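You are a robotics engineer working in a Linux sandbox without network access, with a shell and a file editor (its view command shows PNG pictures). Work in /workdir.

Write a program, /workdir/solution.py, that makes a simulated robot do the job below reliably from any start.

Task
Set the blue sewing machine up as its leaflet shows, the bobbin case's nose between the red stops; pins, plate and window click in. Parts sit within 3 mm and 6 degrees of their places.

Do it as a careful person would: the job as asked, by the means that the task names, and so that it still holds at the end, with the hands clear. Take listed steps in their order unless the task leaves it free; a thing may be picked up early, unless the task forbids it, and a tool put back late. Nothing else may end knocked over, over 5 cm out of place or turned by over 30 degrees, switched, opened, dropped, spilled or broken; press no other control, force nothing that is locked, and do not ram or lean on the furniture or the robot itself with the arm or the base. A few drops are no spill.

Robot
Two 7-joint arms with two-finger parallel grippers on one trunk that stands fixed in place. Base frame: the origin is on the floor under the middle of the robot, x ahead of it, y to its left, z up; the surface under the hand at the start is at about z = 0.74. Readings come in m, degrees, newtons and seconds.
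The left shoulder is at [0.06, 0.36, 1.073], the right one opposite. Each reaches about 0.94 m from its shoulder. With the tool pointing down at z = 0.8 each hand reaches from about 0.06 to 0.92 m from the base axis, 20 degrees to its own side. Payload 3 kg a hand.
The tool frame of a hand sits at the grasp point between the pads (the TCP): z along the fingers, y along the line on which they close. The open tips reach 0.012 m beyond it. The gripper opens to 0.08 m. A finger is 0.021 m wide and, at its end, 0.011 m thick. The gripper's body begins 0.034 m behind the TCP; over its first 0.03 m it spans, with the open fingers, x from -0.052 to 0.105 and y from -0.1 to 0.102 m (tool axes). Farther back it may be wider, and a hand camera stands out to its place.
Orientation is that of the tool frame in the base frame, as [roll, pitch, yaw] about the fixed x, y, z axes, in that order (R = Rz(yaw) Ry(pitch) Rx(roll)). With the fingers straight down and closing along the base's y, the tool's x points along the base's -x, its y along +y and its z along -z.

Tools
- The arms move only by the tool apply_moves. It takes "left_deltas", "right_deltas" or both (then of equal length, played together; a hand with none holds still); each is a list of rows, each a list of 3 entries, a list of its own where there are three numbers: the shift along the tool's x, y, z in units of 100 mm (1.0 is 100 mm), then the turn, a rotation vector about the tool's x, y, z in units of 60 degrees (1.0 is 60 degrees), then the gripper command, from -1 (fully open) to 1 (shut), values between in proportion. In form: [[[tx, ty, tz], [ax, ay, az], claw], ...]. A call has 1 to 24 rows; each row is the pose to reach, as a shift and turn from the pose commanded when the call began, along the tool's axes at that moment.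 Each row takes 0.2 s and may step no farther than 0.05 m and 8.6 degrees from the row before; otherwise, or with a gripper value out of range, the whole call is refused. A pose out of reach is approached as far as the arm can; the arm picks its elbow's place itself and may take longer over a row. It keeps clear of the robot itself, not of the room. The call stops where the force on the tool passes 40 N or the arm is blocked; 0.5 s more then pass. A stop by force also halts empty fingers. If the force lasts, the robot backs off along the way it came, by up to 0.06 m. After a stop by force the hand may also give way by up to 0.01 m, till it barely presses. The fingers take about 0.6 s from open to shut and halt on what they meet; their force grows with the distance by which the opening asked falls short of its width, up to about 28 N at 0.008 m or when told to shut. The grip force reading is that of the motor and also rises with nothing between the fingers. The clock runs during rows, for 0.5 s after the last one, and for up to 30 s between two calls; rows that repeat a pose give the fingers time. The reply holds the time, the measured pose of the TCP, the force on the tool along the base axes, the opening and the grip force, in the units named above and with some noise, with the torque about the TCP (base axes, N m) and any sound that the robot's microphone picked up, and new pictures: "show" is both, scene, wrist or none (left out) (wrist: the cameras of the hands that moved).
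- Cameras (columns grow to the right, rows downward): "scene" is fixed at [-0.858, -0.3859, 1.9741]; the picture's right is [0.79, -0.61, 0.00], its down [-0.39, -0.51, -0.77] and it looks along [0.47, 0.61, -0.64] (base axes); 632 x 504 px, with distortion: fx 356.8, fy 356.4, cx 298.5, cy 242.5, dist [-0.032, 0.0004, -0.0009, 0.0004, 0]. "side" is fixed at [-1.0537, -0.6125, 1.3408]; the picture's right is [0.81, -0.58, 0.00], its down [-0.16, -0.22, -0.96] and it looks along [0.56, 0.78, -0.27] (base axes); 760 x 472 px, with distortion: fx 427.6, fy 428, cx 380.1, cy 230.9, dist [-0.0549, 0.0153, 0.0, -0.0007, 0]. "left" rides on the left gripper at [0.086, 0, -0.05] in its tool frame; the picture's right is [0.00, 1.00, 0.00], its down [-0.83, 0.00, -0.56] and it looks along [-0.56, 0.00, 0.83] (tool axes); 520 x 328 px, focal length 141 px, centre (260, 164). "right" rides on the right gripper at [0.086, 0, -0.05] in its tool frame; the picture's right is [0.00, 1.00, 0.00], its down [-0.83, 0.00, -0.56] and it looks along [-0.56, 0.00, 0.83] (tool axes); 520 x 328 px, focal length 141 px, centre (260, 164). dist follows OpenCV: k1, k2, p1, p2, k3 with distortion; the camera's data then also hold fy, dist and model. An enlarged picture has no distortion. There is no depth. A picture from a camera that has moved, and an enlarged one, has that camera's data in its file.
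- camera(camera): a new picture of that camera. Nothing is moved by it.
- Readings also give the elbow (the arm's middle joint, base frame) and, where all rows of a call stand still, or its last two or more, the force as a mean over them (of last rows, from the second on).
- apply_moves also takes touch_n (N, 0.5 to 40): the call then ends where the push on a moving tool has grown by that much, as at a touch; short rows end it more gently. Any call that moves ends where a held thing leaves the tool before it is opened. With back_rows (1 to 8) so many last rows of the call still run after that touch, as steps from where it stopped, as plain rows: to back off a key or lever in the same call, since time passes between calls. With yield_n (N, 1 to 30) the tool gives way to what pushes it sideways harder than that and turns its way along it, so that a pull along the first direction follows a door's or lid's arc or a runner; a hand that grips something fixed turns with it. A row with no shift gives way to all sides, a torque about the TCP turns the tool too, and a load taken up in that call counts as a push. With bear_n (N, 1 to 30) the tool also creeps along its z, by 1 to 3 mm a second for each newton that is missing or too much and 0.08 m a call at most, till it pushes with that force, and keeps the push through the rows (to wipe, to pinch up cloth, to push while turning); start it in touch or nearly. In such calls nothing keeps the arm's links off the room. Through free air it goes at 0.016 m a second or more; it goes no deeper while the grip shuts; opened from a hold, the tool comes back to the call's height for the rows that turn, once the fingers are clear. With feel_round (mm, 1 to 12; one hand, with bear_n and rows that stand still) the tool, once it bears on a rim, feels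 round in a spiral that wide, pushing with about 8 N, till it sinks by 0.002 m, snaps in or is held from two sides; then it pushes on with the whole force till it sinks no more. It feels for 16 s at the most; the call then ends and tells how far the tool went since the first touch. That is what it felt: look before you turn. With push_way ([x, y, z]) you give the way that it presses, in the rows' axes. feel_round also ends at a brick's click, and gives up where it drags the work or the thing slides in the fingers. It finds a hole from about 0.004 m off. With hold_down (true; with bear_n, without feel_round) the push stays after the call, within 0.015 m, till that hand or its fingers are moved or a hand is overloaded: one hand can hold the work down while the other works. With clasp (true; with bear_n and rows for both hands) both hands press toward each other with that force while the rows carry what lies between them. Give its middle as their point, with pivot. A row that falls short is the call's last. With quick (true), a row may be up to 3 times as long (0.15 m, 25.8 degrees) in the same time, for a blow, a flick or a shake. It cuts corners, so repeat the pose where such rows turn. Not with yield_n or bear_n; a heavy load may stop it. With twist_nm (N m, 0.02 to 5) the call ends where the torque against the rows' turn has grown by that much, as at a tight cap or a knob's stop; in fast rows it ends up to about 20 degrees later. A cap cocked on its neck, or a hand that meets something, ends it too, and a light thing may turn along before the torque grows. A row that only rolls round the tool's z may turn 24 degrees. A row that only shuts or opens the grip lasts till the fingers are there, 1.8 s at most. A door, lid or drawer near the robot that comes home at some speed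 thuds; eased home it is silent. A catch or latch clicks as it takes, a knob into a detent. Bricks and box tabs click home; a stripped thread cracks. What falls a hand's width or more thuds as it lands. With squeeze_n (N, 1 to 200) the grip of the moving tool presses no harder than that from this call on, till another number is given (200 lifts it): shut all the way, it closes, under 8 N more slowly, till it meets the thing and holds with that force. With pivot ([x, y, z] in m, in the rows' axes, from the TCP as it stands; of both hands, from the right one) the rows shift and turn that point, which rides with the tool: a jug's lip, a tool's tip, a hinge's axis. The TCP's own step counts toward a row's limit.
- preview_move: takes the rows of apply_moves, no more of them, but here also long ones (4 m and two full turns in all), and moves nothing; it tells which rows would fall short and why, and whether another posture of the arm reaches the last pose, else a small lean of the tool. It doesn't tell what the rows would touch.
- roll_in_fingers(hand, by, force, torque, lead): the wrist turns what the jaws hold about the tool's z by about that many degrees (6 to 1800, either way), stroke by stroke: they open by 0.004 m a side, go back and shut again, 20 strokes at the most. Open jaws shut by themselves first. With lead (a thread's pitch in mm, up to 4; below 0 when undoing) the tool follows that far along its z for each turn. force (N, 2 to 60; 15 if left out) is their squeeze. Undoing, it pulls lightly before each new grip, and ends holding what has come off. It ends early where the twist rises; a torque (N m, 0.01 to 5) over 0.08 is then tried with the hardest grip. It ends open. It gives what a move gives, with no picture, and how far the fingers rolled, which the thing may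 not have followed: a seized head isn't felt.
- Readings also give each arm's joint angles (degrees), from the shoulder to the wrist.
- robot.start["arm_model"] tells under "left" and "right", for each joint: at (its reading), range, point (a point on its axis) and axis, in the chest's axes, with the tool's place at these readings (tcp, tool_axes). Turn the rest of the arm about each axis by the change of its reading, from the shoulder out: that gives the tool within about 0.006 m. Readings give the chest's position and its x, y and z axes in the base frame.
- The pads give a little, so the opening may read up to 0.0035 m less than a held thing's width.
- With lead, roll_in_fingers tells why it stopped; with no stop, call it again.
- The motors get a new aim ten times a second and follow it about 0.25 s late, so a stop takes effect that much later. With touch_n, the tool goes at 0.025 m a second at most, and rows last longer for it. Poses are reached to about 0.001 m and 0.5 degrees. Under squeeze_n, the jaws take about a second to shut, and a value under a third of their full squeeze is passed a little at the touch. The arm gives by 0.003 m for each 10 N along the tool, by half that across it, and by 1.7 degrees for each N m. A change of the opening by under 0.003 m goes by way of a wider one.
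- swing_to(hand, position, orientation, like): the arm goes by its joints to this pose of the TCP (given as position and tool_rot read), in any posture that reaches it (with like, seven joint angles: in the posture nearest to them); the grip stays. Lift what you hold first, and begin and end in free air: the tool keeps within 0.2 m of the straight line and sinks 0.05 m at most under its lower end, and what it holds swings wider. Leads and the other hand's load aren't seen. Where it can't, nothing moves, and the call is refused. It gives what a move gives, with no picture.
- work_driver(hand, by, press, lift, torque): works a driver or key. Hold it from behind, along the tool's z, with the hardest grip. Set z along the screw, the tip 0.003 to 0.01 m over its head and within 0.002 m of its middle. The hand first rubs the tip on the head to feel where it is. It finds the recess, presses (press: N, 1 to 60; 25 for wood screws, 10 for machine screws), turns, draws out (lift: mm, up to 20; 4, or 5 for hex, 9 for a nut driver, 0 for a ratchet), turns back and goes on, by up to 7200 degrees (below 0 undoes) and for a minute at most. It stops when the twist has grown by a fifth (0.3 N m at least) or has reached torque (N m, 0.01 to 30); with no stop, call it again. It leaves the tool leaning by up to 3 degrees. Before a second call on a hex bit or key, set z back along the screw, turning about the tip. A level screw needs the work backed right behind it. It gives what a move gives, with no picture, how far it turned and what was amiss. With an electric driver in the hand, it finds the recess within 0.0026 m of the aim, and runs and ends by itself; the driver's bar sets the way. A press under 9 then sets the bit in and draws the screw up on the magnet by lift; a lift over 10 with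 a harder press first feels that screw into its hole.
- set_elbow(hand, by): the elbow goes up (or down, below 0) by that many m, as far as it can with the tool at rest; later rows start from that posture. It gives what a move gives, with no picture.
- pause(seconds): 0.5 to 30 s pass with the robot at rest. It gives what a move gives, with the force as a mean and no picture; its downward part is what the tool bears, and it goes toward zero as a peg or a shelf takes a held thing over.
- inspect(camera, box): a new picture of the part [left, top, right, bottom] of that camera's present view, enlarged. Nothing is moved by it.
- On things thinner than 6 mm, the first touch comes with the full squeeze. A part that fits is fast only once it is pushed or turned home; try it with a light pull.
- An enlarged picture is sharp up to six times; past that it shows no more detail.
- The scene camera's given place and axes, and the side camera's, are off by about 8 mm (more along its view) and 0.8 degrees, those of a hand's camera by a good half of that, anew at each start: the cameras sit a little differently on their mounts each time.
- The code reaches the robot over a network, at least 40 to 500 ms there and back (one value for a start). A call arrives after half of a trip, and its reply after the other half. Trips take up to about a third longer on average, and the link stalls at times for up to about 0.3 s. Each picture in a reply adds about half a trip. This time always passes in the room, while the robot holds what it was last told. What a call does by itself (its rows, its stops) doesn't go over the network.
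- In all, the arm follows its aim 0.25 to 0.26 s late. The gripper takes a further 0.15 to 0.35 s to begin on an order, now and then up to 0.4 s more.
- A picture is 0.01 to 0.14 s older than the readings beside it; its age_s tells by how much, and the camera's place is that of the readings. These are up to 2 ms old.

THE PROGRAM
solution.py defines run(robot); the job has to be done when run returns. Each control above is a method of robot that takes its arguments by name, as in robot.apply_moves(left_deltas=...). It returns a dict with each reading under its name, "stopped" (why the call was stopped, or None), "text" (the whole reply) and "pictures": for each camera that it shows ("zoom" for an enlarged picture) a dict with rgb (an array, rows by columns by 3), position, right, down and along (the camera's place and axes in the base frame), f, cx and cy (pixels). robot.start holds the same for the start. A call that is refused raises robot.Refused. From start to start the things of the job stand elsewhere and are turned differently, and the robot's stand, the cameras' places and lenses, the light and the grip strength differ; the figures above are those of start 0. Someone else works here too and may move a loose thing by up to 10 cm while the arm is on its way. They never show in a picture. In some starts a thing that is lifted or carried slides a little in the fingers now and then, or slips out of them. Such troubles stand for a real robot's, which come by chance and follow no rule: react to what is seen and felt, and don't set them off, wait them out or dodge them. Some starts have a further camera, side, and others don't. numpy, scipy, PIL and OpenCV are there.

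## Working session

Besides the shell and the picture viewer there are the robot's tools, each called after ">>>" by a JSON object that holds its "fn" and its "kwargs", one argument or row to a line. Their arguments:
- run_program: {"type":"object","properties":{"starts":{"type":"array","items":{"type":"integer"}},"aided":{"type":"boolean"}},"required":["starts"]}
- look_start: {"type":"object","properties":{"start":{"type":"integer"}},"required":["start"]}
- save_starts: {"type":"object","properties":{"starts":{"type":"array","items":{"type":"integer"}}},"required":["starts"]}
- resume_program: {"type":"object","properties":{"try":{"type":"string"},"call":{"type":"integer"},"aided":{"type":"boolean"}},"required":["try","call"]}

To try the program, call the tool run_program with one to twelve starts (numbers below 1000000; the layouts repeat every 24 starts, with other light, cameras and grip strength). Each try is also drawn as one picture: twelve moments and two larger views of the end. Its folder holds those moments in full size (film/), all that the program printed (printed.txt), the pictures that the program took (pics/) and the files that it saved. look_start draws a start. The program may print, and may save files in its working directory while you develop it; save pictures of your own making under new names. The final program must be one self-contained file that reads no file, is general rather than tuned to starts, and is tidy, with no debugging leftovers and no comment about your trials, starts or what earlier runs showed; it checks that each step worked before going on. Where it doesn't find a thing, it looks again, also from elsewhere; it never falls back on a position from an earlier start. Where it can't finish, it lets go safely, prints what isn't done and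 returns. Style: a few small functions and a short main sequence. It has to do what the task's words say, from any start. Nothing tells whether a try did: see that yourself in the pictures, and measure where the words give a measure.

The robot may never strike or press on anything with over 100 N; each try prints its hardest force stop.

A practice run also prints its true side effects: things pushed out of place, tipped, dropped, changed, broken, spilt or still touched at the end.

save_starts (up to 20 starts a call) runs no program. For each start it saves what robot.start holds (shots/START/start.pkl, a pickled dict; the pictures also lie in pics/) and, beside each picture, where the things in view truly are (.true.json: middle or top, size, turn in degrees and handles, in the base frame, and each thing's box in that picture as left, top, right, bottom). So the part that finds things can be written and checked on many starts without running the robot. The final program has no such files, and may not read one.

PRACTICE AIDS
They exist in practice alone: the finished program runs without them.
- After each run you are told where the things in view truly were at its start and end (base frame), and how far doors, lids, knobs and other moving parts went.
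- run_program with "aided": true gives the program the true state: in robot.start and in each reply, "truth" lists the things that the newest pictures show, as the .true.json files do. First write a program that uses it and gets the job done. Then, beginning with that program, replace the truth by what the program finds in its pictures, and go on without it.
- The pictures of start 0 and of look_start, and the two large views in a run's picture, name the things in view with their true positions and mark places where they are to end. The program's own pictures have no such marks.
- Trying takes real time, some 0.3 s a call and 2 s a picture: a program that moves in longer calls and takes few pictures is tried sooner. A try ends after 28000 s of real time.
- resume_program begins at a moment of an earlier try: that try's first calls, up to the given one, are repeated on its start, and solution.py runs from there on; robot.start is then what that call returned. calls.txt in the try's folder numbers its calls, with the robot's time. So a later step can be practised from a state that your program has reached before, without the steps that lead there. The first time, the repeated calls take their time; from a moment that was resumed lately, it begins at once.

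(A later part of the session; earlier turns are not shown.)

```bash
cd /workdir && wc -l src/*.py && cat src/d_arm.py
```

```text
  123 src/a_geo.py
  196 src/b_shapes.py
  220 src/c_vision.py
  240 src/d_arm.py
  244 src/e_find.py
  483 src/f_handle.py
  103 src/g_steps.py
   83 src/h_main.py
 1692 total
# ---------------------------------------------------------------- an arm

BODY_POINTS = skin(BODY)
REACH = 719     # from the shoulder to the wrist


class Arm:
    def __init__(self, robot, side, things):
        self.robot, self.side, self.things = robot, side, things
        self.sign = 1 if side == "left" else -1
        self.shoulder = 1000 * np.add(robot.start["arm_model"][side]["point"][0], robot.start["chest position"])
        self.focal, self.mount = robot.start["pictures"][side]["f"], np.zeros(6)
        self.held, self.grip = None, None           # the thing in the fingers and its pose in the tool's axes
        self.other, self.clicks = None, 0
        self.note(robot.start)
        self.opening = 80

    def note(self, reply):
        roll, pitch, yaw = reply[self.side + "_tool_rot"]
        self.pose = frame(1000 * np.array(reply[self.side + "_position"]), yaw, pitch, roll)
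        self.width, self.joints = 1000 * reply[self.side + "_gripper_width"], reply[self.side + "_joint angles"]
        self.torque = np.array(reply[self.side + "_wrist_torque"])
        if self.held:
            self.held.pose = self.pose @ self.grip

    def rows(self, poses):
        rows, spin, claw = [], np.zeros(3), float(np.clip(1 - self.opening / 40, -1, 1))
        for step in inv(self.pose) @ np.array(poses):
            short = turn_vector(step)
            spin = min(short, short - 360 * unit(short), key=lambda way: norm(way - spin))
            rows.append([(step[:3, 3] / 100).tolist(), (spin / 60).tolist(), claw])
        return {self.side + "_deltas": rows}

    def play(self, poses, **options):
        """Runs through the poses. Gives why it stopped, or None."""
        for first in range(0, len(poses), 24):
            reply = self.robot.apply_moves(**self.rows(poses[first:first + 24]), show="none", **options)
            self.note(reply)
            self.clicks += reply["text"].count("snap") - reply["text"].count("pop")
            if self.held and "left the tool" in reply["text"]:
                name, self.held = self.held.name, None
                raise Trouble(f"the {name} slipped out of the fingers")
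            if reply["stopped"] or "out of reach" in reply["text"] and norm((self.pose - poses[first:first + 24][-1])[:3, 3]) > 3:
                return reply["stopped"] or "out of reach"

    def split(self, pose):
        """An orientation as the lean of the fingers and a yaw within the range of the last joint."""
        axis = np.cross((0, 0, -1), pose[:3, 2])
        lean = unit(axis) * np.degrees(np.arccos(np.clip(-pose[2, 2], -1, 1)))
        least = azimuth(pose[:3, 3] - self.shoulder) - 180 - 45 * self.sign
        return np.r_[lean, (heading(moved(pose, 0, -lean) @ tool(0)) - least) % 360 + least]

    def between(self, waypoints, step=35, angle=7.5):
        """Poses along straight lines through the waypoints, without the first."""
        poses = []
        for start, end in zip(waypoints, waypoints[1:]):
            a, b = np.r_[start[:3, 3], self.split(start)], np.r_[end[:3, 3], self.split(end)]
            count = int(np.ceil(max(norm((b - a)[:3]) / step, 1.1 * norm((b - a)[3:]) / angle) - 1e-6))
            poses += [moved(tool(x[:3], x[6]), 0, x[3:6]) for x in np.linspace(a, b, count + 1)[1:]]
        return poses or waypoints[-1:]

    def go(self, *waypoints, step=35, **options):
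        poses = self.between([self.pose, *waypoints], step)
        stopped = self.play(poses + poses[-1:], **options)
        if stopped:
            raise Trouble(f"the {self.side} hand was stopped: {stopped}")

    def settle(self, goal, within=0.35, tries=4):
        """Comes to the goal closely: a dying wiggle frees the joints from their friction."""
        for _ in range(tries):
            if norm((self.pose - goal)[:3, 3]) < within:
                return
            sizes = np.linspace(1, 0, 9) * (-1) ** np.arange(9)
            self.play([moved(goal, s * np.array([1.3, 1.3, 0.6]), s * np.full(3, 0.4)) for s in sizes], touch_n=10)

    def touch(self, goal, force, step=1.0):
        """Moves slowly toward the goal. Tells whether it met that force on the way."""
        return self.play(self.between([self.pose, goal], step), touch_n=force) is not None

    def feel_round(self, width, force):
        """Bears down and feels round in a spiral until the held thing sinks."""
        self.play([self.pose] * 3, bear_n=force, feel_round=width, push_way=(-self.pose[2, :3]).tolist())

    def drag(self, shift):
        """Goes by the shift while bearing down lightly, and lifts off."""
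        poses = self.between([self.pose, moved(self.pose, shift)], max(4, norm(shift) / 20))
        self.play(poses, bear_n=3, push_way=(-self.pose[2, :3]).tolist())
        self.go(raised(self.pose, 25))

    def set_opening(self, opening):
        self.opening = opening
        return self.play([self.pose] * 2)

    def wrist(self, pose):
        hub = at(pose, (0, 0, -207))
        back = self.shoulder - hub
        return hub, hub + 88 * unit(back - pose[:3, 2] * (back @ pose[:3, 2]))

    def spare_reach(self, pose):
        """How far the arm is from being stretched, or from the end of its wrist's joints."""
        wrist = self.wrist(pose)[1] - self.shoulder
        length, level = norm(wrist), norm(wrist[:2])
        if length > REACH:
            return REACH - length
        slope = np.degrees(np.arctan2(-wrist[2], level) + np.arccos((length ** 2 + 47600) / (786 * length))) + 12
        forward = np.degrees(np.arctan2(pose[:2, 2] @ wrist[:2] / level, -pose[2, 2]))
        spin = self.sign * (self.split(pose)[3] - np.degrees(np.arctan2(wrist[1], wrist[0])))
        return min(REACH - length, 3 * (122.5 - slope - forward), 2 * (112 - spin), 2 * (spin + 202))

    def clearance(self, pose, opening=None, ignore=(), load=None):
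        """The least distance of hand, forearm and load (a thing and its grip) from everything else."""
        held, grip = load or (self.held, self.grip)
        hub, wrist = self.wrist(pose)
        joints = [hub] + [wrist + d * unit(self.shoulder - wrist + (0, 0, 120)) for d in range(0, 161, 40)]
        points = np.vstack([joints, at(pose, BULGES[:, :3]), at(pose, BODY_POINTS)])
        radii = np.r_[56, np.full(len(joints) - 1, 68), BULGES[:, 3], np.zeros(len(BODY_POINTS))]
        least = (points[:, 2] - radii).min() - TABLE
        tips = fingers(self.width if opening is None else opening)
        points = np.vstack([points, at(pose, tips)] + ([at(pose @ grip, held.shape.points)] if held else []))
        radii = np.pad(radii, (0, len(points) - len(radii)))
        for thing in self.things:
            if thing.pose is not None and thing is not held and thing not in ignore:
                if thing.distance(pose[:3, 3]) < 330:
                    slender = at(inv(pose) @ thing.pose, thing.shape.slender_points)
                    least = min(least, (thing.distance(points) - radii).min(), distance(BODY, slender).min(initial=99))
        return least

    def way_out(self, pose):
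        """Short steps that lead from a tight place into the open."""
        def margin(step):
            return min(self.clearance(step), self.spare_reach(step)) + step[2, 3] / 50

        path = [pose]
        while len(path) < 16 and margin(path[-1]) < 50 + pose[2, 3] / 50:
            length = np.clip(2 * self.clearance(path[-1]), 15, 35)
            shifts = length * unit(np.array(list(product((-1, -0.3, 0, 0.3, 1), (-1, 0, 1), (0, 1)))))
            step = max((moved(path[-1], shift) for shift in shifts if shift.any()), key=margin)
            path.append(max((moved(step, 0, spin) for spin in [(0, 0, 0), *np.eye(3) * 3, *np.eye(3) * -3]), key=margin))
        return path[1:]

    def routes(self, goal, is_tight):
        """Ways to the goal: straight, or across at some height, nearer to the robot at either end if need be."""
        def exits(pose, way_out, height):
            level = raised(pose, TABLE + height - pose[2, 3])
            yield from ([], [level])
            for back in np.outer((70, 110, 160), unit((self.shoulder - pose[:3, 3]) * (1, 1, 0))):
                yield from ([moved(pose, back), moved(level, back)], [moved(level, back)])
            if way_out:
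                yield from (way_out + rest for rest in exits(way_out[-1], [], height))

        ends = [(pose, self.way_out(pose) if is_tight else []) for pose in (self.pose, goal)]
        return sorted(([*start, *end[::-1], goal] for height in (70, 100, 130, 170, 220, 300, 380, 440)
                       for start, end in product(*(exits(*end, height) for end in ends))), key=self.cost)

    def cost(self, route):
        """A route's length. With a load, it counts the more the higher it runs and the nearer to the table's edge."""
        corners = np.array([pose[:3, 3] for pose in (self.pose, *route)])
        x, _, z = np.linspace(corners[:-1], corners[1:], 7).T
        danger = 0
        if self.held:
            danger = (z - TABLE) / 60 * (1 + (85 / np.maximum(x - self.things[0].pose[0, 3] - TABLE_EDGE, 10)) ** 2)
        return (norm(np.diff(corners, axis=0), axis=1)[:, None] * (1 + danger * np.ones(7))).mean(1).sum() + len(route)

    def clear_routes(self, goal):
        """The routes that keep their distance from everything, the generous ones first."""
        ends, gaps, verdicts = [(pose[:3, 3], self.clearance(pose)) for pose in (self.pose, goal)], {}, {}

        def has_room(pose, most, widening):
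            if (key := pose.round(3).tobytes()) not in gaps:
                gaps[key] = self.clearance(pose) if self.spare_reach(pose) > 0 else -99
            return gaps[key] > min([most] + [gap - 2 + widening * norm(pose[:3, 3] - end) for end, gap in ends])

        def is_clear(start, end, margins):
            if (key := (start.tobytes(), end.tobytes(), margins)) not in verdicts:
                poses = self.between([start, end], 20, 12)
                verdicts[key] = all(has_room(pose, *margins) for pose in poses[::-4] + poses)
            return verdicts[key]

        routes = cache(lambda is_tight: self.routes(goal, is_tight))
        tries = ((20, 0.1), False), ((8, 0), False), ((8, 0), True), ((2.5, 0), False), ((2.5, 0), True)
        for margins, is_tight in tries if ends[1][1] > 0 and self.spare_reach(goal) > 0 else ():
            for route in routes(is_tight):
                if all(is_clear(start, end, margins) for start, end in zip([self.pose] + route, route)):
                    yield route

    def follow(self, route):
        """Goes along the route, the slower the nearer it comes to anything, and by feel where it is very near."""
        poses = [self.pose] + self.between([self.pose, *route])
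        gaps = [self.clearance(pose) for pose in poses]
        legs = [(min(gaps[i:i + 2]), poses[i:i + 2]) for i in range(len(poses) - 1)]
        for is_tight, some in groupby(legs, key=lambda leg: leg[0] < 6):
            steps = [pose for gap, leg in some for pose in self.between(leg, max(12, 1.5 * gap))]
            self.go(*steps, **({"touch_n": 15} if is_tight else {}))

    def travel(self, goal, then=(), untwist=True):
        """Goes to the goal by a clear way, if there is one and the arm can go on to the later poses."""
        route = None
        for route in islice(self.clear_routes(goal), 0, 17, 8):
            rows = self.between([self.pose, *route, *then], 400, 45)
            if "short" not in self.robot.preview_move(**self.rows(rows[:24]))["text"]:
                self.follow(route)
                return True
        if route and untwist and self.is_twisted():
            self.park()
            return self.travel(goal, then, False)
        return False

    def reach(self, goal, then=(), untwist=True):
        if not self.travel(goal, then, untwist):
            raise Trouble(f"the {self.side} hand has no clear way to {goal[:3, 3].round()}")

    def is_twisted(self):
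        return max(abs(self.joints[2]), abs(self.joints[4])) > 30

    def park(self):
        """Goes to the resting place, where the upper arm stands upright and can be turned back."""
        rest = tool((570, 430 * self.sign, TABLE + 400))
        if norm(self.pose - rest) > 10:
            self.travel(rest, untwist=False) or self.reach(moved(self.pose, (rest - self.pose)[:3, 3]), untwist=False)
        if self.is_twisted() or norm(self.pose - rest) > 10:
            self.note(self.robot.swing_to(hand=self.side, position=(rest[:3, 3] / 1000).tolist(),
                                          orientation=[180, 0, 180], like=[0, 0, 0, 115, 0, 65, 0]))

    def look(self, point, radius):
        """An enlarged picture of what lies within radius of the point."""
        x, y, depth = at(inv(self.pose @ CAMERA), point) - self.mount[:3]
        scale = self.focal / max(depth, 20)
        middle, half = (260, 164) + scale * np.array([x, y]), max(scale * radius, 20)
        half = np.minimum(np.array([520 / 328, 1]) * half, (260, 164))
        middle = np.clip(middle, half, (520, 328) - half)
        window = [int(round(v)) for v in (*middle - half, *middle + half)]
        return View(self.robot.inspect(camera=self.side, box=window)["pictures"]["zoom"], self.pose, self.mount)


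def viewpoint(point, away, yaw, tilt, lean):
    """The hand's pose from which its camera sees the point that far away and lean degrees off its axis."""
    pose = tool((0, 0, 0), yaw, tilt)
    return moved(pose, point - at(pose @ CAMERA @ frame(roll=-lean), (0, 0, away)))
```

```bash
cd /workdir && ./sm.sh 058
```

```text
-- 058_start100
clear      65 
hook       65 m(-0.2,-0.4,0;0;0.92) h(0.1>0.6;2.4,-0.4,0.3) L(-2,-0.8,9.8) L(0.5,0.3,10.2) P(-0.1) 
bbin case  89 m(-0.7,-0.2,0;-0.5;0.91) h(0.2>0.2;0,0,0) PUT m(1.6,-1.1,0;6.5;0.89) !!the fingers met something above the bobbin case. s6.] 0.61[-68. 215. 6.] m(0.3,-0.1,0;0.5;0.94) m(-0.1,-0.1,0;-0.5;0.89) h(0.6>0.6;0,0,0) PUT m(-0.5,-0.8,0;7.5;0.93) !!the fingers met something above the bobbin case. s6.] 0.59[-72. 216. 6.] m(-0,0.1,0;-0;0.91) m(0,0,0;-0.5;0.92) h(0.5>0.5;0,0,0) PUT m(-0.2,-0.8,0;11;0.91) !!the fingers met something above the bobbin case. scase 0.85[-70. 209. 6.] m(0.1,0.2,0;0;0.91) m(-0.2,0.3,0;-1;0.9) h(0.5>0.5;0,0,0) PUT m(0.1,-0.7,0;9;0.91) !!the fingers met something above the bobbin case. s6.] 0.66[-70. 216. 6.] m(-0.1,-0.2,0;0;0.92) m(0.2,0.3,0;-0.5;0.88) h(0.5>0.5;0,0,0) PUT m(-0.3,0.2,0;9.5;0.91) !!the fingers met something above the bobbin case. s6.] 0.63[-70. 216. 6.] m(-0.4,-0.5,0;-0;0.91) m(0.2,0.5,0;-0.5;0.88) h(0.5>0.5;0,0,0) PUT m(0.9,1,0;9;0.9) !!the fingers met something above the bobbin case. scase 0.84[-69. 211. 6.] m(0.3,0.1,0;-0;0.9) m(0.3,0.5,0;-0.5;0.9) h(0.5>0.5;0,0,0) PUT m(-0.3,-1.4,0;9.5;0.92) !!the fingers met something above the bobbin case. scase 0.88[-70. 209. 6.] m(-0.2,0.1,0;-0.5;0.9) !!the bobbin case could not be fitted. Not fitted: bobbin case 
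end       317 
-- 058_start113
clear      60 
hook       60 m(-0.1,-0.2,0;-0;0.91) h(0.1>0.5;2.1,-0.2,0.5) L(-2.6,-0.2,9.8) L(0.4,0.4,10) P(-0.1) 
bbin case  87 m(0,0.3,0;-1;0.82) h(0.6>0.6;0,0,0) L(-1,0.5,2.5) L(0.5,-0.7,2.5) P(-0.1) m(-0.1,-0.7,0;0;0.69) 
nd bobbin 118 m(-0.3,-0.3,0;0;0.85) h(0.4>0.4;0,0,0) L(-0.1,-0.7,8.1) L(2.5,0.5,3.8) L(-1,0,3.8) P(0.1) 
plate     147 m(-0.1,-0.2,0;-0.5;0.97) h(0.6>0.6;0,0,0) L(0.4,-0.2,5.5) SNAP P(-0.8) 
window    173 m(-0.2,-0.2,0;-1;0.93) h(0.4>0.4;0,0,0) L(-0.4,-0.1,1.2) SNAP P(0) 
ttachment 197 m(1.9,0.8,0;0;0.94) h(0.3>0.5;-0.5,1,0.1) PUT m(1,-2.8,0;-0.3;0.73) h(0.5>0.5;0,0,0) L(0.5,-0.2,6.6) P(0) 
push      244 m(0,-0.6,0;0;0.96) h(0.8>0.8;0,0,0) PUT m(0.3,-1,0;0;0.93) h(0.9>0.9;0,0,0) m(9,9,9;9;0.55) m(-2.1,-7,0;0;0.89) m(9,9,9;9;0.55) m(2.1,0.8,0;0;0.9) h(0.9>0.9;0,0,0) PUT 
right pin 297 m(-1.2,-0.4,0;-0;0.84) h(0.4>0.4;0,0,0) h(0.6>0.6;0,0,0) L(-0.2,0.2,17.6) L(1,-0.3,4.7) SNAP P(0.3) 
left pin  342 m(-1,0.2,0;-0;0.85) h(0.6>0.6;0,0,0) h(0.7>0.7;-0.1,0,0.3) L(-0.1,0.2,17.5) L(0.9,0.3,5.6) L(1.4,0.3,4.2) L(0.7,-0.4,4.4) SNAP P(0.3) 
left felt 391 m(-0.7,-0.2,0;0;0.91) h(0.7>0.7;0,0,0) L(0.4,-0.7,34.2) m(0.5,-0.8,0;-0;0.88) 
ight felt 410 m(-0.2,0.5,0;0;0.93) h(0.8>0.8;0,0,0) L(-0.2,-0.9,34.8) m(-0.3,-1.1,0;-0;0.91) 
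spool     434 m(0.2,0.4,0;0;0.97) h(0.7>0.7;0,0,0) PUT m(-1,0.1,0;0;0.99) h(0.9>0.9;0,0,0) L(-0.5,0.1,0.3) m(-0.8,0,0;-0;0.87) 
cone      478 m(1.1,-1.2,0;0;0.91) h(0.9>0.9;0,0,0) L(-0.3,-0.3,-0.1) m(-0.1,-0.1,0;-0;0.96) 
re bobbin 502 m(0.7,-0.2,0;-0;0.88) h(0.5>0.6;-0.1,0.1,1.1) L(-0.3,0.7,1.5) P(-0.2) 
ol holder 528 m(0,0.1,0;0;0.92) h(0.6>0.8;-0.6,0.9,2.3) L(1.1,-0.2,17.2) L(1.7,1.8,-0.1) L(-0.6,-0.5,-0.7) m(-0.2,-0.2,0;-0;0.76) 
end       557 
-- 058_start114
clear      60 
hook       60 m(-1.3,0.1,0;0;0.92) h(0.1>0.4;1.9,0.2,0.8) L(-2.8,-0.7,10.2) L(-0.3,-0.1,11) P(0.1) 
bbin case  85 m(-1.1,0.6,0;-0.5;0.9) h(0.2>0.1;0,0,0) PUT m(1.5,0,0;8;0.92) !!the fingers met something above the bobbin case. scase 0.89[-69. 210. 6.] m(-0.1,0.2,0;0.5;0.95) m(0.1,-0.7,0;-1.5;0.91) h(0.4>0.4;0,0,0) PUT m(-0.6,-0,0;9;0.92) !!the fingers met something above the bobbin case. scase 0.87[-71. 210. 6.] m(0.2,-0,0;-0;0.9) m(0.1,0.5,0;-1.5;0.87) h(0.4>0.3;0,0,0) PUT m(0.2,-0.3,0;9;0.91) !!the fingers met something above the bobbin case. scase 0.86[-70. 210. 6.] m(0,-0.1,0;0.5;0.91) m(0.3,0.3,0;-1;0.86) h(0.3>0.3;0,0,0) PUT m(-0.3,0.1,0;9.5;0.91) !!the fingers met something above the bobbin case. scase 0.86[-70. 210. 6.] m(0,0.2,0;0.5;0.89) m(0.1,0.1,0;-1;0.89) h(0.6>0.5;0,0,0) PUT m(-1.8,1,0;5.5;0.91) h(0.3>0.3;0,0,0) L(0.2,0.2,2.7) P(0.1) m(0.5,0.2,0;-1;0.69) 
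nd bobbin 269 m(-0.1,0.2,0;0;0.84) h(0.5>0.5;0,0,0) L(-0.4,0,7.6) L(-1.1,1.3,4.5) L(0.1,0,4.6) P(0.1) 
plate     299 m(-1.2,0.1,0;0.3;0.96) h(0.1>0.1;0,0,0) L(0,-0.3,5.2) SNAP P(-0.6) 
window    324 m(-1.1,0.1,0;-0.5;0.92) h(0.2>0.2;0,0,0) L(0.5,-0.4,1.4) SNAP P(-0.2) 
ttachment 351 m(0.3,-0.8,0;0.9;0.74) h(0.7>0.7;0,0,0) L(0.6,0.3,4.7) P(-0.1) 
push      381 m(-0.2,-0.3,0;0;0.93) h(0.8>0.9;-0.9,-0.2,0.2) m(-2.2,-1.6,0;0;0.62) m(-0.4,-1.4,0;0;0.68) m(-7.2,-0.6,0;0;0.86) m(0.7,-1.1,0;0;0.62) h(0.9>0.9;0,0,0) PUT 
right pin 428 m(-1.9,-0.1,0;-0;0.87) h(0.2>0.2;0,0,0) 
-- 058_start132
clear      60 
hook       60 m(0.2,-0.6,0;0;0.9) !!the fingers missed the hook. s6.] 0.67[-82. 320. 6.] m(0.5,-0.6,0;0;0.86) m(-0.2,-0.5,0;0;0.91) h(0.1>0.5;2.1,-0.3,0.6) L(-3,0.3,10) L(0.2,-0.5,10.5) P(0.1) 
bbin case 105 m(0.1,-0.2,0;0;0.9) h(0.7>0.7;0,0,0) PUT m(0.3,-0.8,0;0.5;0.91) h(0.3>0.4;0,0,0) L(-1.1,-0.4,3.3) L(0.1,-0.9,4.2) P(0.1) m(0.5,-1.1,0;0.5;0.71) 
nd bobbin 159 m(0.8,-0.2,0;0;0.87) h(0.4>0.4;0,0,0) L(-1.2,-0.1,8.2) L(3.2,-0.2,5.4) L(0,0.7,5.5) P(-0.2) 
plate     188 m(0.6,-0.7,0;0;0.97) h(0.3>0.3;0,0,0) L(0.1,-0.4,4.7) SNAP P(-0.6) 
window    213 m(1.1,-0.9,0;-0.5;0.93) h(0.1>0.1;0,0,0) L(0.4,0.5,1.8) SNAP P(0.2) 
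ttachment 240 m(1,-0.7,0;-0.1;0.74) h(0.6>0.6;-0.4,0.6,0.5) PUT m(-0.9,-0.9,0;-0.2;0.73) h(0.6>0.6;0,0,0) L(0.3,0,8.5) L(0.5,0.3,4) P(0) 
push      282 m(0.4,-0.8,0;0;0.97) h(0.6>0.8;0.4,-0.5,0.1) PUT m(0.6,0,0;0;0.93) h(0.9>0.9;0,0,0) m(3.8,0.7,0;0;0.91) m(0.4,-0.3,0;0;0.85) m(-1.5,0.3,0;0;0.86) h(0.9>0.9;0,0,0) PUT 
right pin 339 m(0.1,0.7,0;-0;0.89) h(0.6>0.6;0,0,0) h(0.6>0.6;0,0,0) L(0.6,-0.5,13.3) SNAP L(0.1,-0.1,0.1) 
left pin  379 m(0.2,1,0;-0;0.88) h(0.6>0.7;-0,-1.6,-0) h(0.6>0.7;1.6,-0.5,-0.6) L(0.3,0.3,16.6) L(0.8,-0.3,3.8) SNAP P(0.4) 
left felt 422 m(0.7,-0.6,0;0;0.93) h(0.2>0.6;0,-0.4,1.6) PUT m(-0.1,0.4,0;0;0.99) h(0.5>0.7;-0.2,1.4,-0.5) L(0.3,-0.3,33.8) m(0.5,-0.9,0;-0;0.92) 
ight felt 464 m(0.5,-0.9,0;0;0.93) h(0.6>0.8;-0.3,-0.9,-0.1) PUT m(-0.7,0.7,0;-0;0.99) h(0.5>0.8;0.5,0.7,-0) L(-0.7,0.8,34) L(0.5,-0.9,34.1) m(0.2,-0.3,0;-0;0.93) 
spool     509 m(0,-0.1,0;0;0.98) h(0.3>0.6;0.3,0.4,0.5) PUT 
```

```bash
cd /workdir && cat src/f_handle.py
```

```text
# ---------------------------------------------------------------- choosing a grip

def room(arm, hand, hold, thing, rise):
    """How well the arm can come down to that pose, with open fingers round the thing; under 0 if it can't."""
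    reach = min(arm.spare_reach(hand), arm.spare_reach(raised(hand, rise)) + 2)
    opening = hold.width + 2 * hold.gap
    gap = np.interp(reach, (-900, 1, 8, 48), (-900, 0, 5, 12)) if at(hand, fingers(opening))[:, 2].min() > TABLE else -50
    for up in (0, rise / 2, rise) if reach > -15 else ():
        gap = min(gap, arm.clearance(raised(hand, up), opening, [thing]))
        if gap < 0:
            break
    return gap if reach > -15 else gap - 50


def ways(arm, thing, pose, hold, rise=0):
    """The room for each usable way to hold the thing at that pose."""
    rooms = {way: room(arm, pose @ inv(hold.grip(*way)), hold, thing, rise or hold.rise) * (1 - hold.tilts.index(way[1]) / 20)
             for way in product(hold.yaws, hold.tilts, hold.offsets)}
    return {way: value for way, value in rooms.items() if value > 0}


def optimum(value, bounds):
    return differential_evolution(lambda x: -value(x), bounds, strategy="rand1bin", maxiter=50, popsize=20,
                                  atol=0.2, polish=False, seed=0).x


def slanted_hold(arm, thing, hold):
    """The slanted variant of the hold that has the most room at a thing which is hard to get at."""
    shape = thing.shape
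    most_roll = 35 if shape in (SPOOL, CONE, ATTACHMENT) else 0

    def variant(x):
        yaw = hold.yaws[int(x[0] * len(hold.yaws) / 360)] if shape.period else round(x[0])
        return hold.slanted(shape.height, tuple(range(yaw, yaw + 360, shape.period or 15)), x[1], x[2] * most_roll)

    def value(x):
        trial = variant(x)
        grip = trial.grip(trial.yaws[0], *trial.tilts, *trial.offsets)
        return room(arm, thing.pose @ inv(grip), trial, thing, trial.rise) - abs(trial.roll) / 20 - abs(x[1]) / 60

    return variant(optimum(value, [(0, 359.9), (-85, 85) if shape is PIN else (-60, 60), (-1, 1)]))


def handiest(arm, thing, hold):
    """The most room that either hand has at the thing, that hand, and the hold or a slanted variant of it."""
    def best(options):
        return max(((max(ways(hand, thing, thing.pose, option).values(), default=0), hand, option)
                    for hand, option in options), key=lambda item: item[0])

    plain = best([(arm, hold), (arm.other, hold)])
    if plain[0] > 3 or is_lying(thing.pose):
        return plain
    return best([plain[1:]] + [(hand, slanted_hold(hand, thing, hold)) for hand in (arm, arm.other)])


def pairs(here, there, shape):
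    """Ways to take a thing here and to leave it there with one grip, the roomiest first."""
    found = [(a, b) for a, b in product(here, there) if a[1:] == b[1:] and (a[0] - b[0]) % (shape.period or 1) == 0]
    return sorted(found, key=lambda pair: 1 / here[pair[0]] + 1 / there[pair[1]])


def gap_around(things, thing, pose):
    """How far the thing would be from all others at that pose."""
    points = at(pose, thing.shape.points)
    return min(other.distance(points).min() for other in things if other is not thing and other.pose is not None)


def free_places(things, thing, postures):
    """Poses in which the thing can rest on the table for a while, the handiest first."""
    spots = sorted(product(range(-150, 100, 40), range(-30, 500, 40)), key=lambda p: norm(np.subtract(p, (-70, 215))))
    places = (things[0].pose @ frame((*spot, 0)) @ posture for spot, posture in product(spots, postures))
    return (place for place in places if gap_around(things, thing, place) > 20)


# ---------------------------------------------------------------- picking up

def look_at(arm, thing, span=10):
    """Notes the pose of a thing that the camera faces."""
    view = arm.look(thing.middle, max(thing.shape.radius, thing.shape.height / 2) + span + 15 * is_lying(thing.pose))
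    pose = measure(view, thing, arm.things, thing.pose, span, 0 if thing.shape is PIN else 14)
    if pose is None:
        raise Trouble(f"the {thing.name} is not where it should be")
    thing.pose = pose


def face(arm, thing, hand, then=()):
    """Brings the camera, turned as on that hand, to where it sees the thing from above. Tells whether it got there."""
    camera = hand @ CAMERA
    away = max(150, 2.8 * thing.shape.radius) + thing.shape.height / 2
    best = moved(hand, thing.middle - away * unit(camera[:3, 2] - (0, 0, 0.9)) - camera[:3, 3])
    poses = (best, moved(best, 30 * unit(arm.shoulder - best[:3, 3]))) if camera[2, 2] < -0.25 else ()
    poses = chain(poses, viewpoints(arm, thing.middle, away + 30))
    return any(arm.travel(pose, then) for pose in islice(poses, 5) if arm.clearance(pose) > 3)


def close_on(arm, thing, hold, grip):
    if arm.set_opening(0):
        arm.set_opening(0)
    print("  width", arm.width) #D
    if not -4 - abs(hold.roll) / 2 < arm.width + 1 - hold.width < 4:
        arm.set_opening(hold.width + 2 * hold.gap)
        raise Trouble(f"the fingers missed the {thing.name}")
    arm.held, arm.grip = thing, inv(arm.pose) @ thing.pose
    arm.grip[1, 3] = grip[1, 3]


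def grasp(arm, thing, hold, grip):
    """Measures the thing's place, comes down on it, closes the fingers and lifts it."""
    thing.misses += 1
    look_at(arm, thing)
    hand = thing.pose @ inv(grip)
    arm.reach(raised(hand, min(hold.rise, at(thing.pose, thing.shape.points)[:, 2].max() - hand[2, 3] + 35)))
    if arm.touch(hand, 4, 3) and (arm.pose - hand)[2, 3] > 2:
        raise Trouble(f"the fingers met something above the {thing.name}")
    arm.settle(hand, 0.7, 1)
    close_on(arm, thing, hold, grip)
    thing.misses = 0
    arm.go(raised(arm.pose, 0.8 * hold.rise))


def best_room(rooms, there, shape):
    return max((rooms[way] for way, _ in pairs(rooms, there, shape)), default=0)


def pick(arm, thing, hold, there):
    """Takes the thing in a way that suits one of the ways there. Tells whether the arm could get at it."""
    here, best = ways(arm, thing, thing.pose, hold), {}
    for way, later in pairs(here, there, thing.shape):
        best.setdefault(way, later)
    options = list(best.items())[:4 + thing.misses]
    for way, later in options[thing.misses:] + options[:thing.misses]:
        hand = thing.pose @ inv(hold.grip(*way))
        arm.other.park()
        arm.opening = hold.width + 2 * hold.gap
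        if face(arm, thing, hand, [hand]):
            print(" ", arm.side, "way", way, round(here[way], 1), later, round(there[later], 1)) #D
            thing.pose = thing.pose @ frame(yaw=way[0] - later[0])
            grasp(arm, thing, hold, hold.grip(*later))
            return True
    return False


CORNER = (95, 197)      # beside the machine, where the left hand gets at things
CONE_BY_TIP = Hold(25.5, 85.5, (-15, 0))
REACHING = Hold(27, 30, (0, 27, 40, 50))
POKE = Hold(0, 0, (10, -10, 27, -27, 35, 43, -43, 50, -55), gap=0, edge=10.5, rise=10)
RIGHTING = (-60, -68, -76, 60)      # tilts with which a fallen thing can be stood up


def pushing_pose(arm, thing, ahead, shift, yaws):
    """The roomiest pose from which the rim of the held cone pushes the thing ahead: its room, itself and its yaw."""
    contact = frame(thing.pose[:3, 3] + (shift - thing.shape.radius) * ahead, azimuth(ahead))

    def hand(x):
        yaw, pitch, roll, height = x
        return contact @ frame((0, 0, height), 0, pitch, roll) @ frame((-19, 0, 0), yaw - azimuth(ahead)) @ inv(arm.grip)

    def value(x):
        reach = 3 * arm.spare_reach(hand(x))
        return reach - 50 if reach < -30 else min(reach, arm.clearance(hand(x), ignore=[thing]), 12 * (27 / x[3]) ** 4)

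    best = optimum(value, [yaws, (-35, -6), (-25, 25), (27, 50)])
    print("  shove", value(best), best) #D
    return value(best), hand(best), best[0]


def shove(arm, thing, stroke, yaws):
    """Pushes the thing along the table, as far as there is room, and looks where it has got to.

    Gives the pose at which the hand began and the yaws to go on with, or None if there was no room at all."""
    ahead = unit(stroke)
    gap, start, yaw = pushing_pose(arm, thing, ahead, -5, yaws)
    for length in norm(stroke) / np.array((1, 2, 4)) if gap > 0.5 else ():
        gap, end, end_yaw = pushing_pose(arm, thing, ahead, length, (yaw - 15, yaw + 15))
        if gap > 0.5:
            arm.reach(start)
            arm.touch(end, 8, 4)
            pushed = moved(thing.pose, length * ahead + (arm.pose - end)[:3, 3] * (1, 1, 0))
            arm.touch(arm.between([arm.pose, start], 7)[0], 15, 4)
            views = (hand.look(thing.shape.middle(pushed), 40) for hand in (arm, arm.other))
            poses = (measure(view, thing, arm.things, pushed, 12, 0) for view in views)
            thing.pose = next((pose for pose in poses if pose is not None), pushed)
            return start, (end_yaw - 20, end_yaw + 20)


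def next_stroke(arm, thing):
    """A short and clear way along the table that brings the thing nearer to the machine's corner, or None."""
    way = at(arm.things[0].pose, (*CORNER, 0)) - thing.pose[:3, 3]
    others = [other for other in arm.things if other is not arm.held]
    for angle in (0, 15, -15, 30, -30, 45, -45) if norm(way) > 10 else ():
        stroke = turn((0, 0, angle)) @ way * min(1, 30 / norm(way)) * (1, 1, 0)
        if all(gap_around(others, thing, moved(thing.pose, share * stroke)) > 4 for share in (0.5, 1)):
            return stroke


def push_out(arm, thing, cone):
    """If the thing stands behind the machine, where no hand fits, pushes it out with the cone to lengthen the hand."""
    x, y, _ = at(inv(arm.things[0].pose), thing.middle)
    if x < 105 or y > 215 or max(ways(arm.other, thing, thing.pose, REACHING).values(), default=0) > 5:
        return
    fetch(arm, cone, CONE_BY_TIP, dict.fromkeys(product((0,), CONE_BY_TIP.tilts, CONE_BY_TIP.offsets), 12))
    check_grip(arm)
    trail, yaws = [], (0, 360)
    while len(trail) < 8 and (stroke := next_stroke(arm, thing)) is not None and (done := shove(arm, thing, stroke, yaws)):
        start, yaws = done
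        trail.append(start)
    while trail and arm.clearance(arm.pose, ignore=[thing]) < 3.5:
        arm.touch(trail.pop(), 15, 4)
    set_aside(arm)


def across(shape, tilts):
    """A hold round the middle of a thing that has fallen over."""
    width = 6 if shape is PIN else 2 * shape.middle(shape.postures[1])[2]
    offsets = tuple((3, 0, along) for along in ((0, -18, 18, 34) if shape is PIN else (0,)))
    return Hold(width, shape.height / 2 - 9, tilts, offsets=offsets, gap=min(width / 2, 5), edge=0)


def loosened(thing, hold):
    """Holds that will do to move the thing, the best first, each with the postures in which it can be set down."""
    shape, yaws = thing.shape, range(0, 360, 45)
    if is_lying(thing.pose):
        fallen = [frame(yaw=yaw) @ shape.postures[1] for yaw in yaws]
        if shape is not PIN:
            yield across(shape, RIGHTING), [frame((0, 0, max(0, 20 - shape.height / 2)), yaw) for yaw in yaws]
        yield across(shape, (90, -90)), fallen
        yield across(shape, (70, -70, 110, -110, 45, -45, 135, -135)), fallen
        if shape.height < 70:
            yield Hold(shape.height, shape.height / 2, (0,), offsets=((0, 4, 0),), gap=4, roll=90), fallen
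    else:
        if 8 < shape.height < 20 and thing.pose[2, 3] > TABLE + 30:
            hold = replace(hold, offsets=((0, 0, shape.height - hold.height - 3.7),))
        yield hold if shape is FELT else replace(hold, tilts=(0, 15, -15, 27, -27, 40, -40, 50, -50)), [np.eye(4)]


def relay(arm, thing, hold, suits, least=0):
    """Lets the hand that has most room, if that is more than least, move the thing to a place that suits."""
    for loose, postures in loosened(thing, hold):
        most, helper, loose = handiest(arm, thing, loose)
        places = filter(suits, free_places(arm.things, thing, postures))
        for place in islice(places, 4 * len(postures) if most > least else 0):
            if pick(helper, thing, loose, ways(helper, thing, place, loose)):
                return put_down(helper, place)


def slides(arm, thing, hold):
    """Ways along which the thing can slide without running into anything, the best first."""
    def gap(stroke):
        return gap_around(arm.things, thing, moved(thing.pose, stroke))

    def merit(stroke):
        pose = moved(thing.pose, stroke)
        pose = raised(pose, max(levels_at(thing.shape.sole(pose), thing, arm.things)) - thing.shape.sole(pose)[2])
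        rooms = [value for (loose, _), hand in product(loosened(thing, hold), (arm, arm.other))
                 for value in ways(hand, thing, pose, loose).values()]
        inland = at(inv(arm.things[0].pose), thing.shape.middle(pose))[0] - TABLE_EDGE
        return min(max(rooms, default=0), 8) + min(gap(stroke), 25, inland - 50) / 4 - norm(stroke) / 40

    least = min(gap(0), 3) - 2
    strokes = [turn((0, 0, angle)) @ (length, 0, 0) for length in (25, 50, 80) for angle in range(0, 360, 30)]
    clear = [stroke for stroke in strokes if all(gap(stroke * k / 6) > least for k in range(1, 7))]
    return sorted(clear, key=merit, reverse=True)


def drag_out(arm, thing, hold):
    """Puts the shut fingers on a low thing that they can't get round, and drags it into the open."""
    top = np.r_[thing.middle[:2], at(thing.pose, thing.shape.points)[:, 2].max()]
    is_low = top[2] - thing.shape.sole(thing.pose)[2] < 45 and top[2] < TABLE + 120
    rim = 0 if is_lying(thing.pose) else 0.7 * min(thing.shape.solids[0][3:5])
    for stroke in slides(arm, thing, hold)[:12] if is_low else ():
        for shift, helper in product((-3, rim), (arm, arm.other)):
            start = frame(top + shift * unit(stroke))
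            here, there = (ways(helper, thing, pose, POKE) for pose in (start, moved(start, stroke)))
            if way := max(here.keys() & there.keys(), key=lambda way: min(here[way], there[way]), default=None):
                hand, helper.opening = start @ inv(POKE.grip(*way)), 0
                helper.other.park()
                if helper.travel(raised(hand, 10), [hand, moved(hand, stroke)]):
                    print("  drag", helper.side, stroke, way, here[way], there[way]) #D
                    helper.touch(raised(hand, -15), 2, 3)
                    helper.drag(stroke)
                    thing.pose, thing.misses = moved(thing.pose, stroke), 0
                    return find_again(arm, thing)


def fetch(arm, thing, hold, there):
    """Gets the thing into the arm's hand, held in one of the ways there."""
    def room_at(place):
        return best_room(ways(arm, thing, place, hold), there, thing.shape)

    def suits(place):
        if is_lying(place) and thing.shape is not PIN:
            return max(ways(arm, thing, place, across(thing.shape, RIGHTING)).values(), default=0) > 3
        return room_at(place) > 3

    if thing.misses > 1:
        for tall in (other for other in arm.things if other.shape in (SPOOL, CONE) and other is not thing):
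            clear_away(arm, tall, np.array([thing.middle + (0, 0, 30)]), 60)
        drag_out(arm, thing, hold)
    if (room := room_at(thing.pose)) < 3:
        relay(arm, thing, hold, suits, 2 * room)
    if not pick(arm, thing, hold, there):
        relay(arm, thing, hold, suits)
        if not pick(arm, thing, hold, there):
            thing.misses += 2
            raise Trouble(f"neither hand can get at the {thing.name}")


def clear_away(arm, tall, points, least):
    """If the tall thing stands on the table nearer than least to the points, moves it well away from them."""
    def suits(place, gap=least + 40):
        return distance(tall.shape.solids, at(inv(place), points)).min() > gap

    if tall.pose[2, 3] < TABLE + 10 and not suits(tall.pose, least):
        relay(arm, tall, CONE_BY_TIP if tall.shape is CONE else REACHING, suits)


def clear_well(arm, cone):
    """Makes room for the hand's work in the well."""
    clear_away(arm, cone, at(tool(at(arm.things[0].pose, (*WELL, WELL_FLOOR + 20)), 0, 27), BODY_POINTS), 8)


def bearing(grip):
    """The heading of a tilted hand's fingers in the axes of the thing that it holds."""
    return np.degrees(np.arctan2(grip[2, 1], grip[2, 0]))


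def meet(giver, grip):
    """Carries the held thing to the lowest place where the other hand, facing the giver, can take it with that grip."""
    thing, taker = giver.held, giver.other
    giver.grip = giver.grip @ frame(yaw=bearing(giver.grip) - bearing(grip) + 180)
    tilt = np.degrees(np.arccos(giver.grip[2, :3] @ grip[2, :3])) / 2
    for z, y, x in product((150, 190, 230, 270), (340, 380, 300), (-50, -90)):
        hand = tool(at(giver.things[0].pose, (x, y, z)), -90 * taker.sign, tilt)
        poses = (giver, hand @ grip @ inv(giver.grip)), (taker, hand), (taker, hand @ frame((0, 0, -90)))
        if all(min(arm.spare_reach(pose), arm.clearance(pose, ignore=[thing])) > 20 for arm, pose in poses):
            if giver.travel(poses[0][1]):
                return
    raise Trouble(f"the hands have no room to pass the {thing.name}")


def hand_over(giver, hold, grip):
    """Passes the held round thing to the other hand."""
    thing, taker = giver.held, giver.other
    meet(giver, grip)
    check_grip(giver)
    taker.opening = hold.width + 20
    hand = thing.pose @ inv(grip)
    taker.reach(hand @ frame((0, 0, -90)))
    taker.go(hand @ frame((0, 0, -25)))
    taker.touch(hand, 4, 3)
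    taker.settle(hand, 0.7, 1)
    close_on(taker, thing, hold, grip)
    giver.held = None
    giver.set_opening(hold.width + 20)
    giver.go(giver.pose @ frame((0, 0, -90)))
    giver.park()


# ---------------------------------------------------------------- putting down

def check_grip(arm):
    """Looks at the thing in the fingers and notes how far it has slid and turned."""
    thing, shape, half = arm.held, arm.held.shape, arm.width / 2 + 0.5
    view = arm.look(thing.middle, max(24, shape.radius + 10, shape.height / 2 + 10))
    pads = [Thing("", Shape([box(-9, 9, half, half + 15, -34, 12), box(-9, 9, -half - 15, -half, -34, 12)]), arm.pose)]
    is_edge_on = shape.height < 20 and shape is not HOOK and unit(at(inv(thing.pose), view.eye))[2] < 0.45
    best = thing.pose if is_edge_on else best_fit(view, shape, thing.pose, arm.pose, pads)
    if shape is CASE:
        best = pointed(view, shape, best, 40)
    print("  held", round(arm.width, 1), "agree", round(agreement(view, shape, thing.pose, pads), 2), round(agreement(view, shape, best, pads), 2), "shift 0", (best - thing.pose)[:3, 3], turn_vector(inv(thing.pose) @ best)) #D
    thing.pose, arm.grip = best, inv(arm.pose) @ best


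def best_fit(view, shape, pose, hand, others):
    """The pose into which a thing has slid between the fingers of that hand; the noted one unless the view is clear."""
    pivot = hand @ frame((0, 0, 9))
    unslid = refine([view], shape, pose, (0, 1, 0, 0, 0, 0), others, axes=pivot)
    starts = [unslid]
    for pitch in (0, -10, 10):
        turned = pivot @ frame(pitch=pitch) @ inv(pivot) @ unslid
        starts += search(view, shape, turned, (6, 0, 6), step=0.75, count=1, others=others, axes=hand)

    def merit(fit):
        shift = norm(at(fit, shape.points) - at(unslid, shape.points), axis=1).mean()
        return agreement(view, shape, fit, others) - 0.02 * shift - 0.005 * norm(turn_vector(inv(pose) @ fit))

    best = max((refine([view], shape, start, (2, 0.3, 2, 0, 4, 0), others, axes=pivot) for start in starts), key=merit)
    return best if merit(best) > merit(unslid) + 0.04 else pose


def above(arm, seat):
    return (arm.held.pose - seat)[2, 3]


def lower(arm, seat, entry, leave, shy):
    """Brings the held thing to entry above its seat and shy short of it, then down to leave above it.

    If it catches on a rim, feels round for the way in."""
    arm.reach(raised(seat @ inv(arm.grip), entry + 18), [seat @ inv(arm.grip)])
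    check_grip(arm)
    hand = seat @ inv(arm.grip)
    start = raised(seat @ frame((-shy, 0, 0)) @ inv(arm.grip), entry)
    if not arm.touch(start, 3, 4):
        arm.settle(start)
    for width in (3, 5, 8, None):
        if not arm.touch(raised(arm.pose, max(leave - 1 - above(arm, seat), -8)), 3) and above(arm, seat) > leave + 1:
            arm.touch(raised(arm.pose, leave - 1 - above(arm, seat)), 4, 3)
        print("  lowered", (arm.pose - hand)[:3, 3]) #D
        if above(arm, seat) < leave + 2:
            break
        if not width:
            raise Trouble(f"the {arm.held.name} does not go in")
        arm.feel_round(width, 8)
    centred = raised(hand, above(arm, seat) + 0.5)
    if norm((arm.pose - centred)[:2, 3]) > 1 and not arm.touch(centred, 3):
        arm.settle(centred, 0.5, 1)
        print("  lowered", (arm.pose - hand)[:3, 3]) #D


def let_go(arm, pose, gap, rise):
    """Opens the fingers by gap a side and draws them up."""
    arm.set_opening(arm.width + 1 + 2 * gap)
    arm.held.pose, arm.held = pose, None
    arm.go(raised(arm.pose, max(rise, 25)), step=15)


def put_down(arm, place):
    shape = arm.held.shape
    arm.reach(raised(place @ inv(arm.grip), 25))
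    check_grip(arm)
    hand = place @ inv(arm.grip)
    arm.touch(raised(hand, 4), 3, 4)
    arm.touch(raised(hand, -3), 2)
    print("  put down", (arm.pose - hand)[:3, 3]) #D
    let_go(arm, raised(place, TABLE - shape.sole(place)[2]), 5, shape.height + 25)


@dataclass
class Press:
    """How the finger tips press on the middle of a part."""
    height: float                 # at which they come to rest above the part's seat
    opening: float = 0
    tilt: float = 27
    yaw: float = 0
    sway: tuple = (2.5, 2.5, 0)   # along x, along y and about z, to rub the part in
    drag: tuple = (0, 0)          # how far it is rubbed along x, and along y away from the finger that meets it first


def rub(arm, shift, sway):
    """Presses down and sways while it goes by the shift, so that a part under the tips finds its seat."""
    poses = []
    for angle in np.linspace(0, 4 * np.pi, 23):
        size = min(1, angle / 2, (4 * np.pi - angle) / 2)
        x, y, twist = size * np.multiply(sway, (np.cos(angle), np.sin(angle), np.sin(angle / 2)))
        poses.append(moved(arm.pose, np.multiply(shift, min(1, angle / 4)) + (x, y, 0), (0, 0, twist)))
    arm.play(poses, bear_n=5, push_way=(-arm.pose[2, :3]).tolist())
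    arm.go(raised(arm.pose, 5))


def press(arm, part, seat, how, clicks):
    """Presses on a part until it is down and there have been that many clicks; rubs it if it stands proud."""
    arm.other.park()
    arm.opening, snaps = how.opening, arm.clicks < clicks
    tips = frame((-10.5 * min(how.tilt / 15, 1), 0, -12))
    hand, home = (tool(at(pose, (0, 0, how.height)), how.yaw, how.tilt) @ tips for pose in (part.pose, seat))
    arm.reach(moved(hand, (-3, 0, 20)))
    for rubs_left in (3, 2, 1, 0):
        arm.touch(raised(hand, 7), 3, 4)
        torque = arm.torque
        arm.touch(raised(hand, -6), 12 if snaps else 3)
        height, downhill = (arm.pose - home)[2, 3], np.sign(torque - arm.torque)[0]
        print("  pressed", (arm.pose - home)[:3, 3], arm.clicks, arm.torque - torque) #D
        is_home = arm.clicks >= clicks if snaps else -1.5 < height < 0.8
        if is_home or height < -4 or not rubs_left:
            break
        rub(arm, np.multiply((*how.drag, 0), (1, downhill, 0)) + (home - hand)[:3, 3] * (1, 1, 0), how.sway)
        hand = home
    arm.go(raised(arm.pose, 8), moved(arm.pose, (-3, 0, 20)))
    if not is_home:
        part.pose = raised(seat, max(height, 0))
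        raise Trouble(f"the {part.name} is not home")
```

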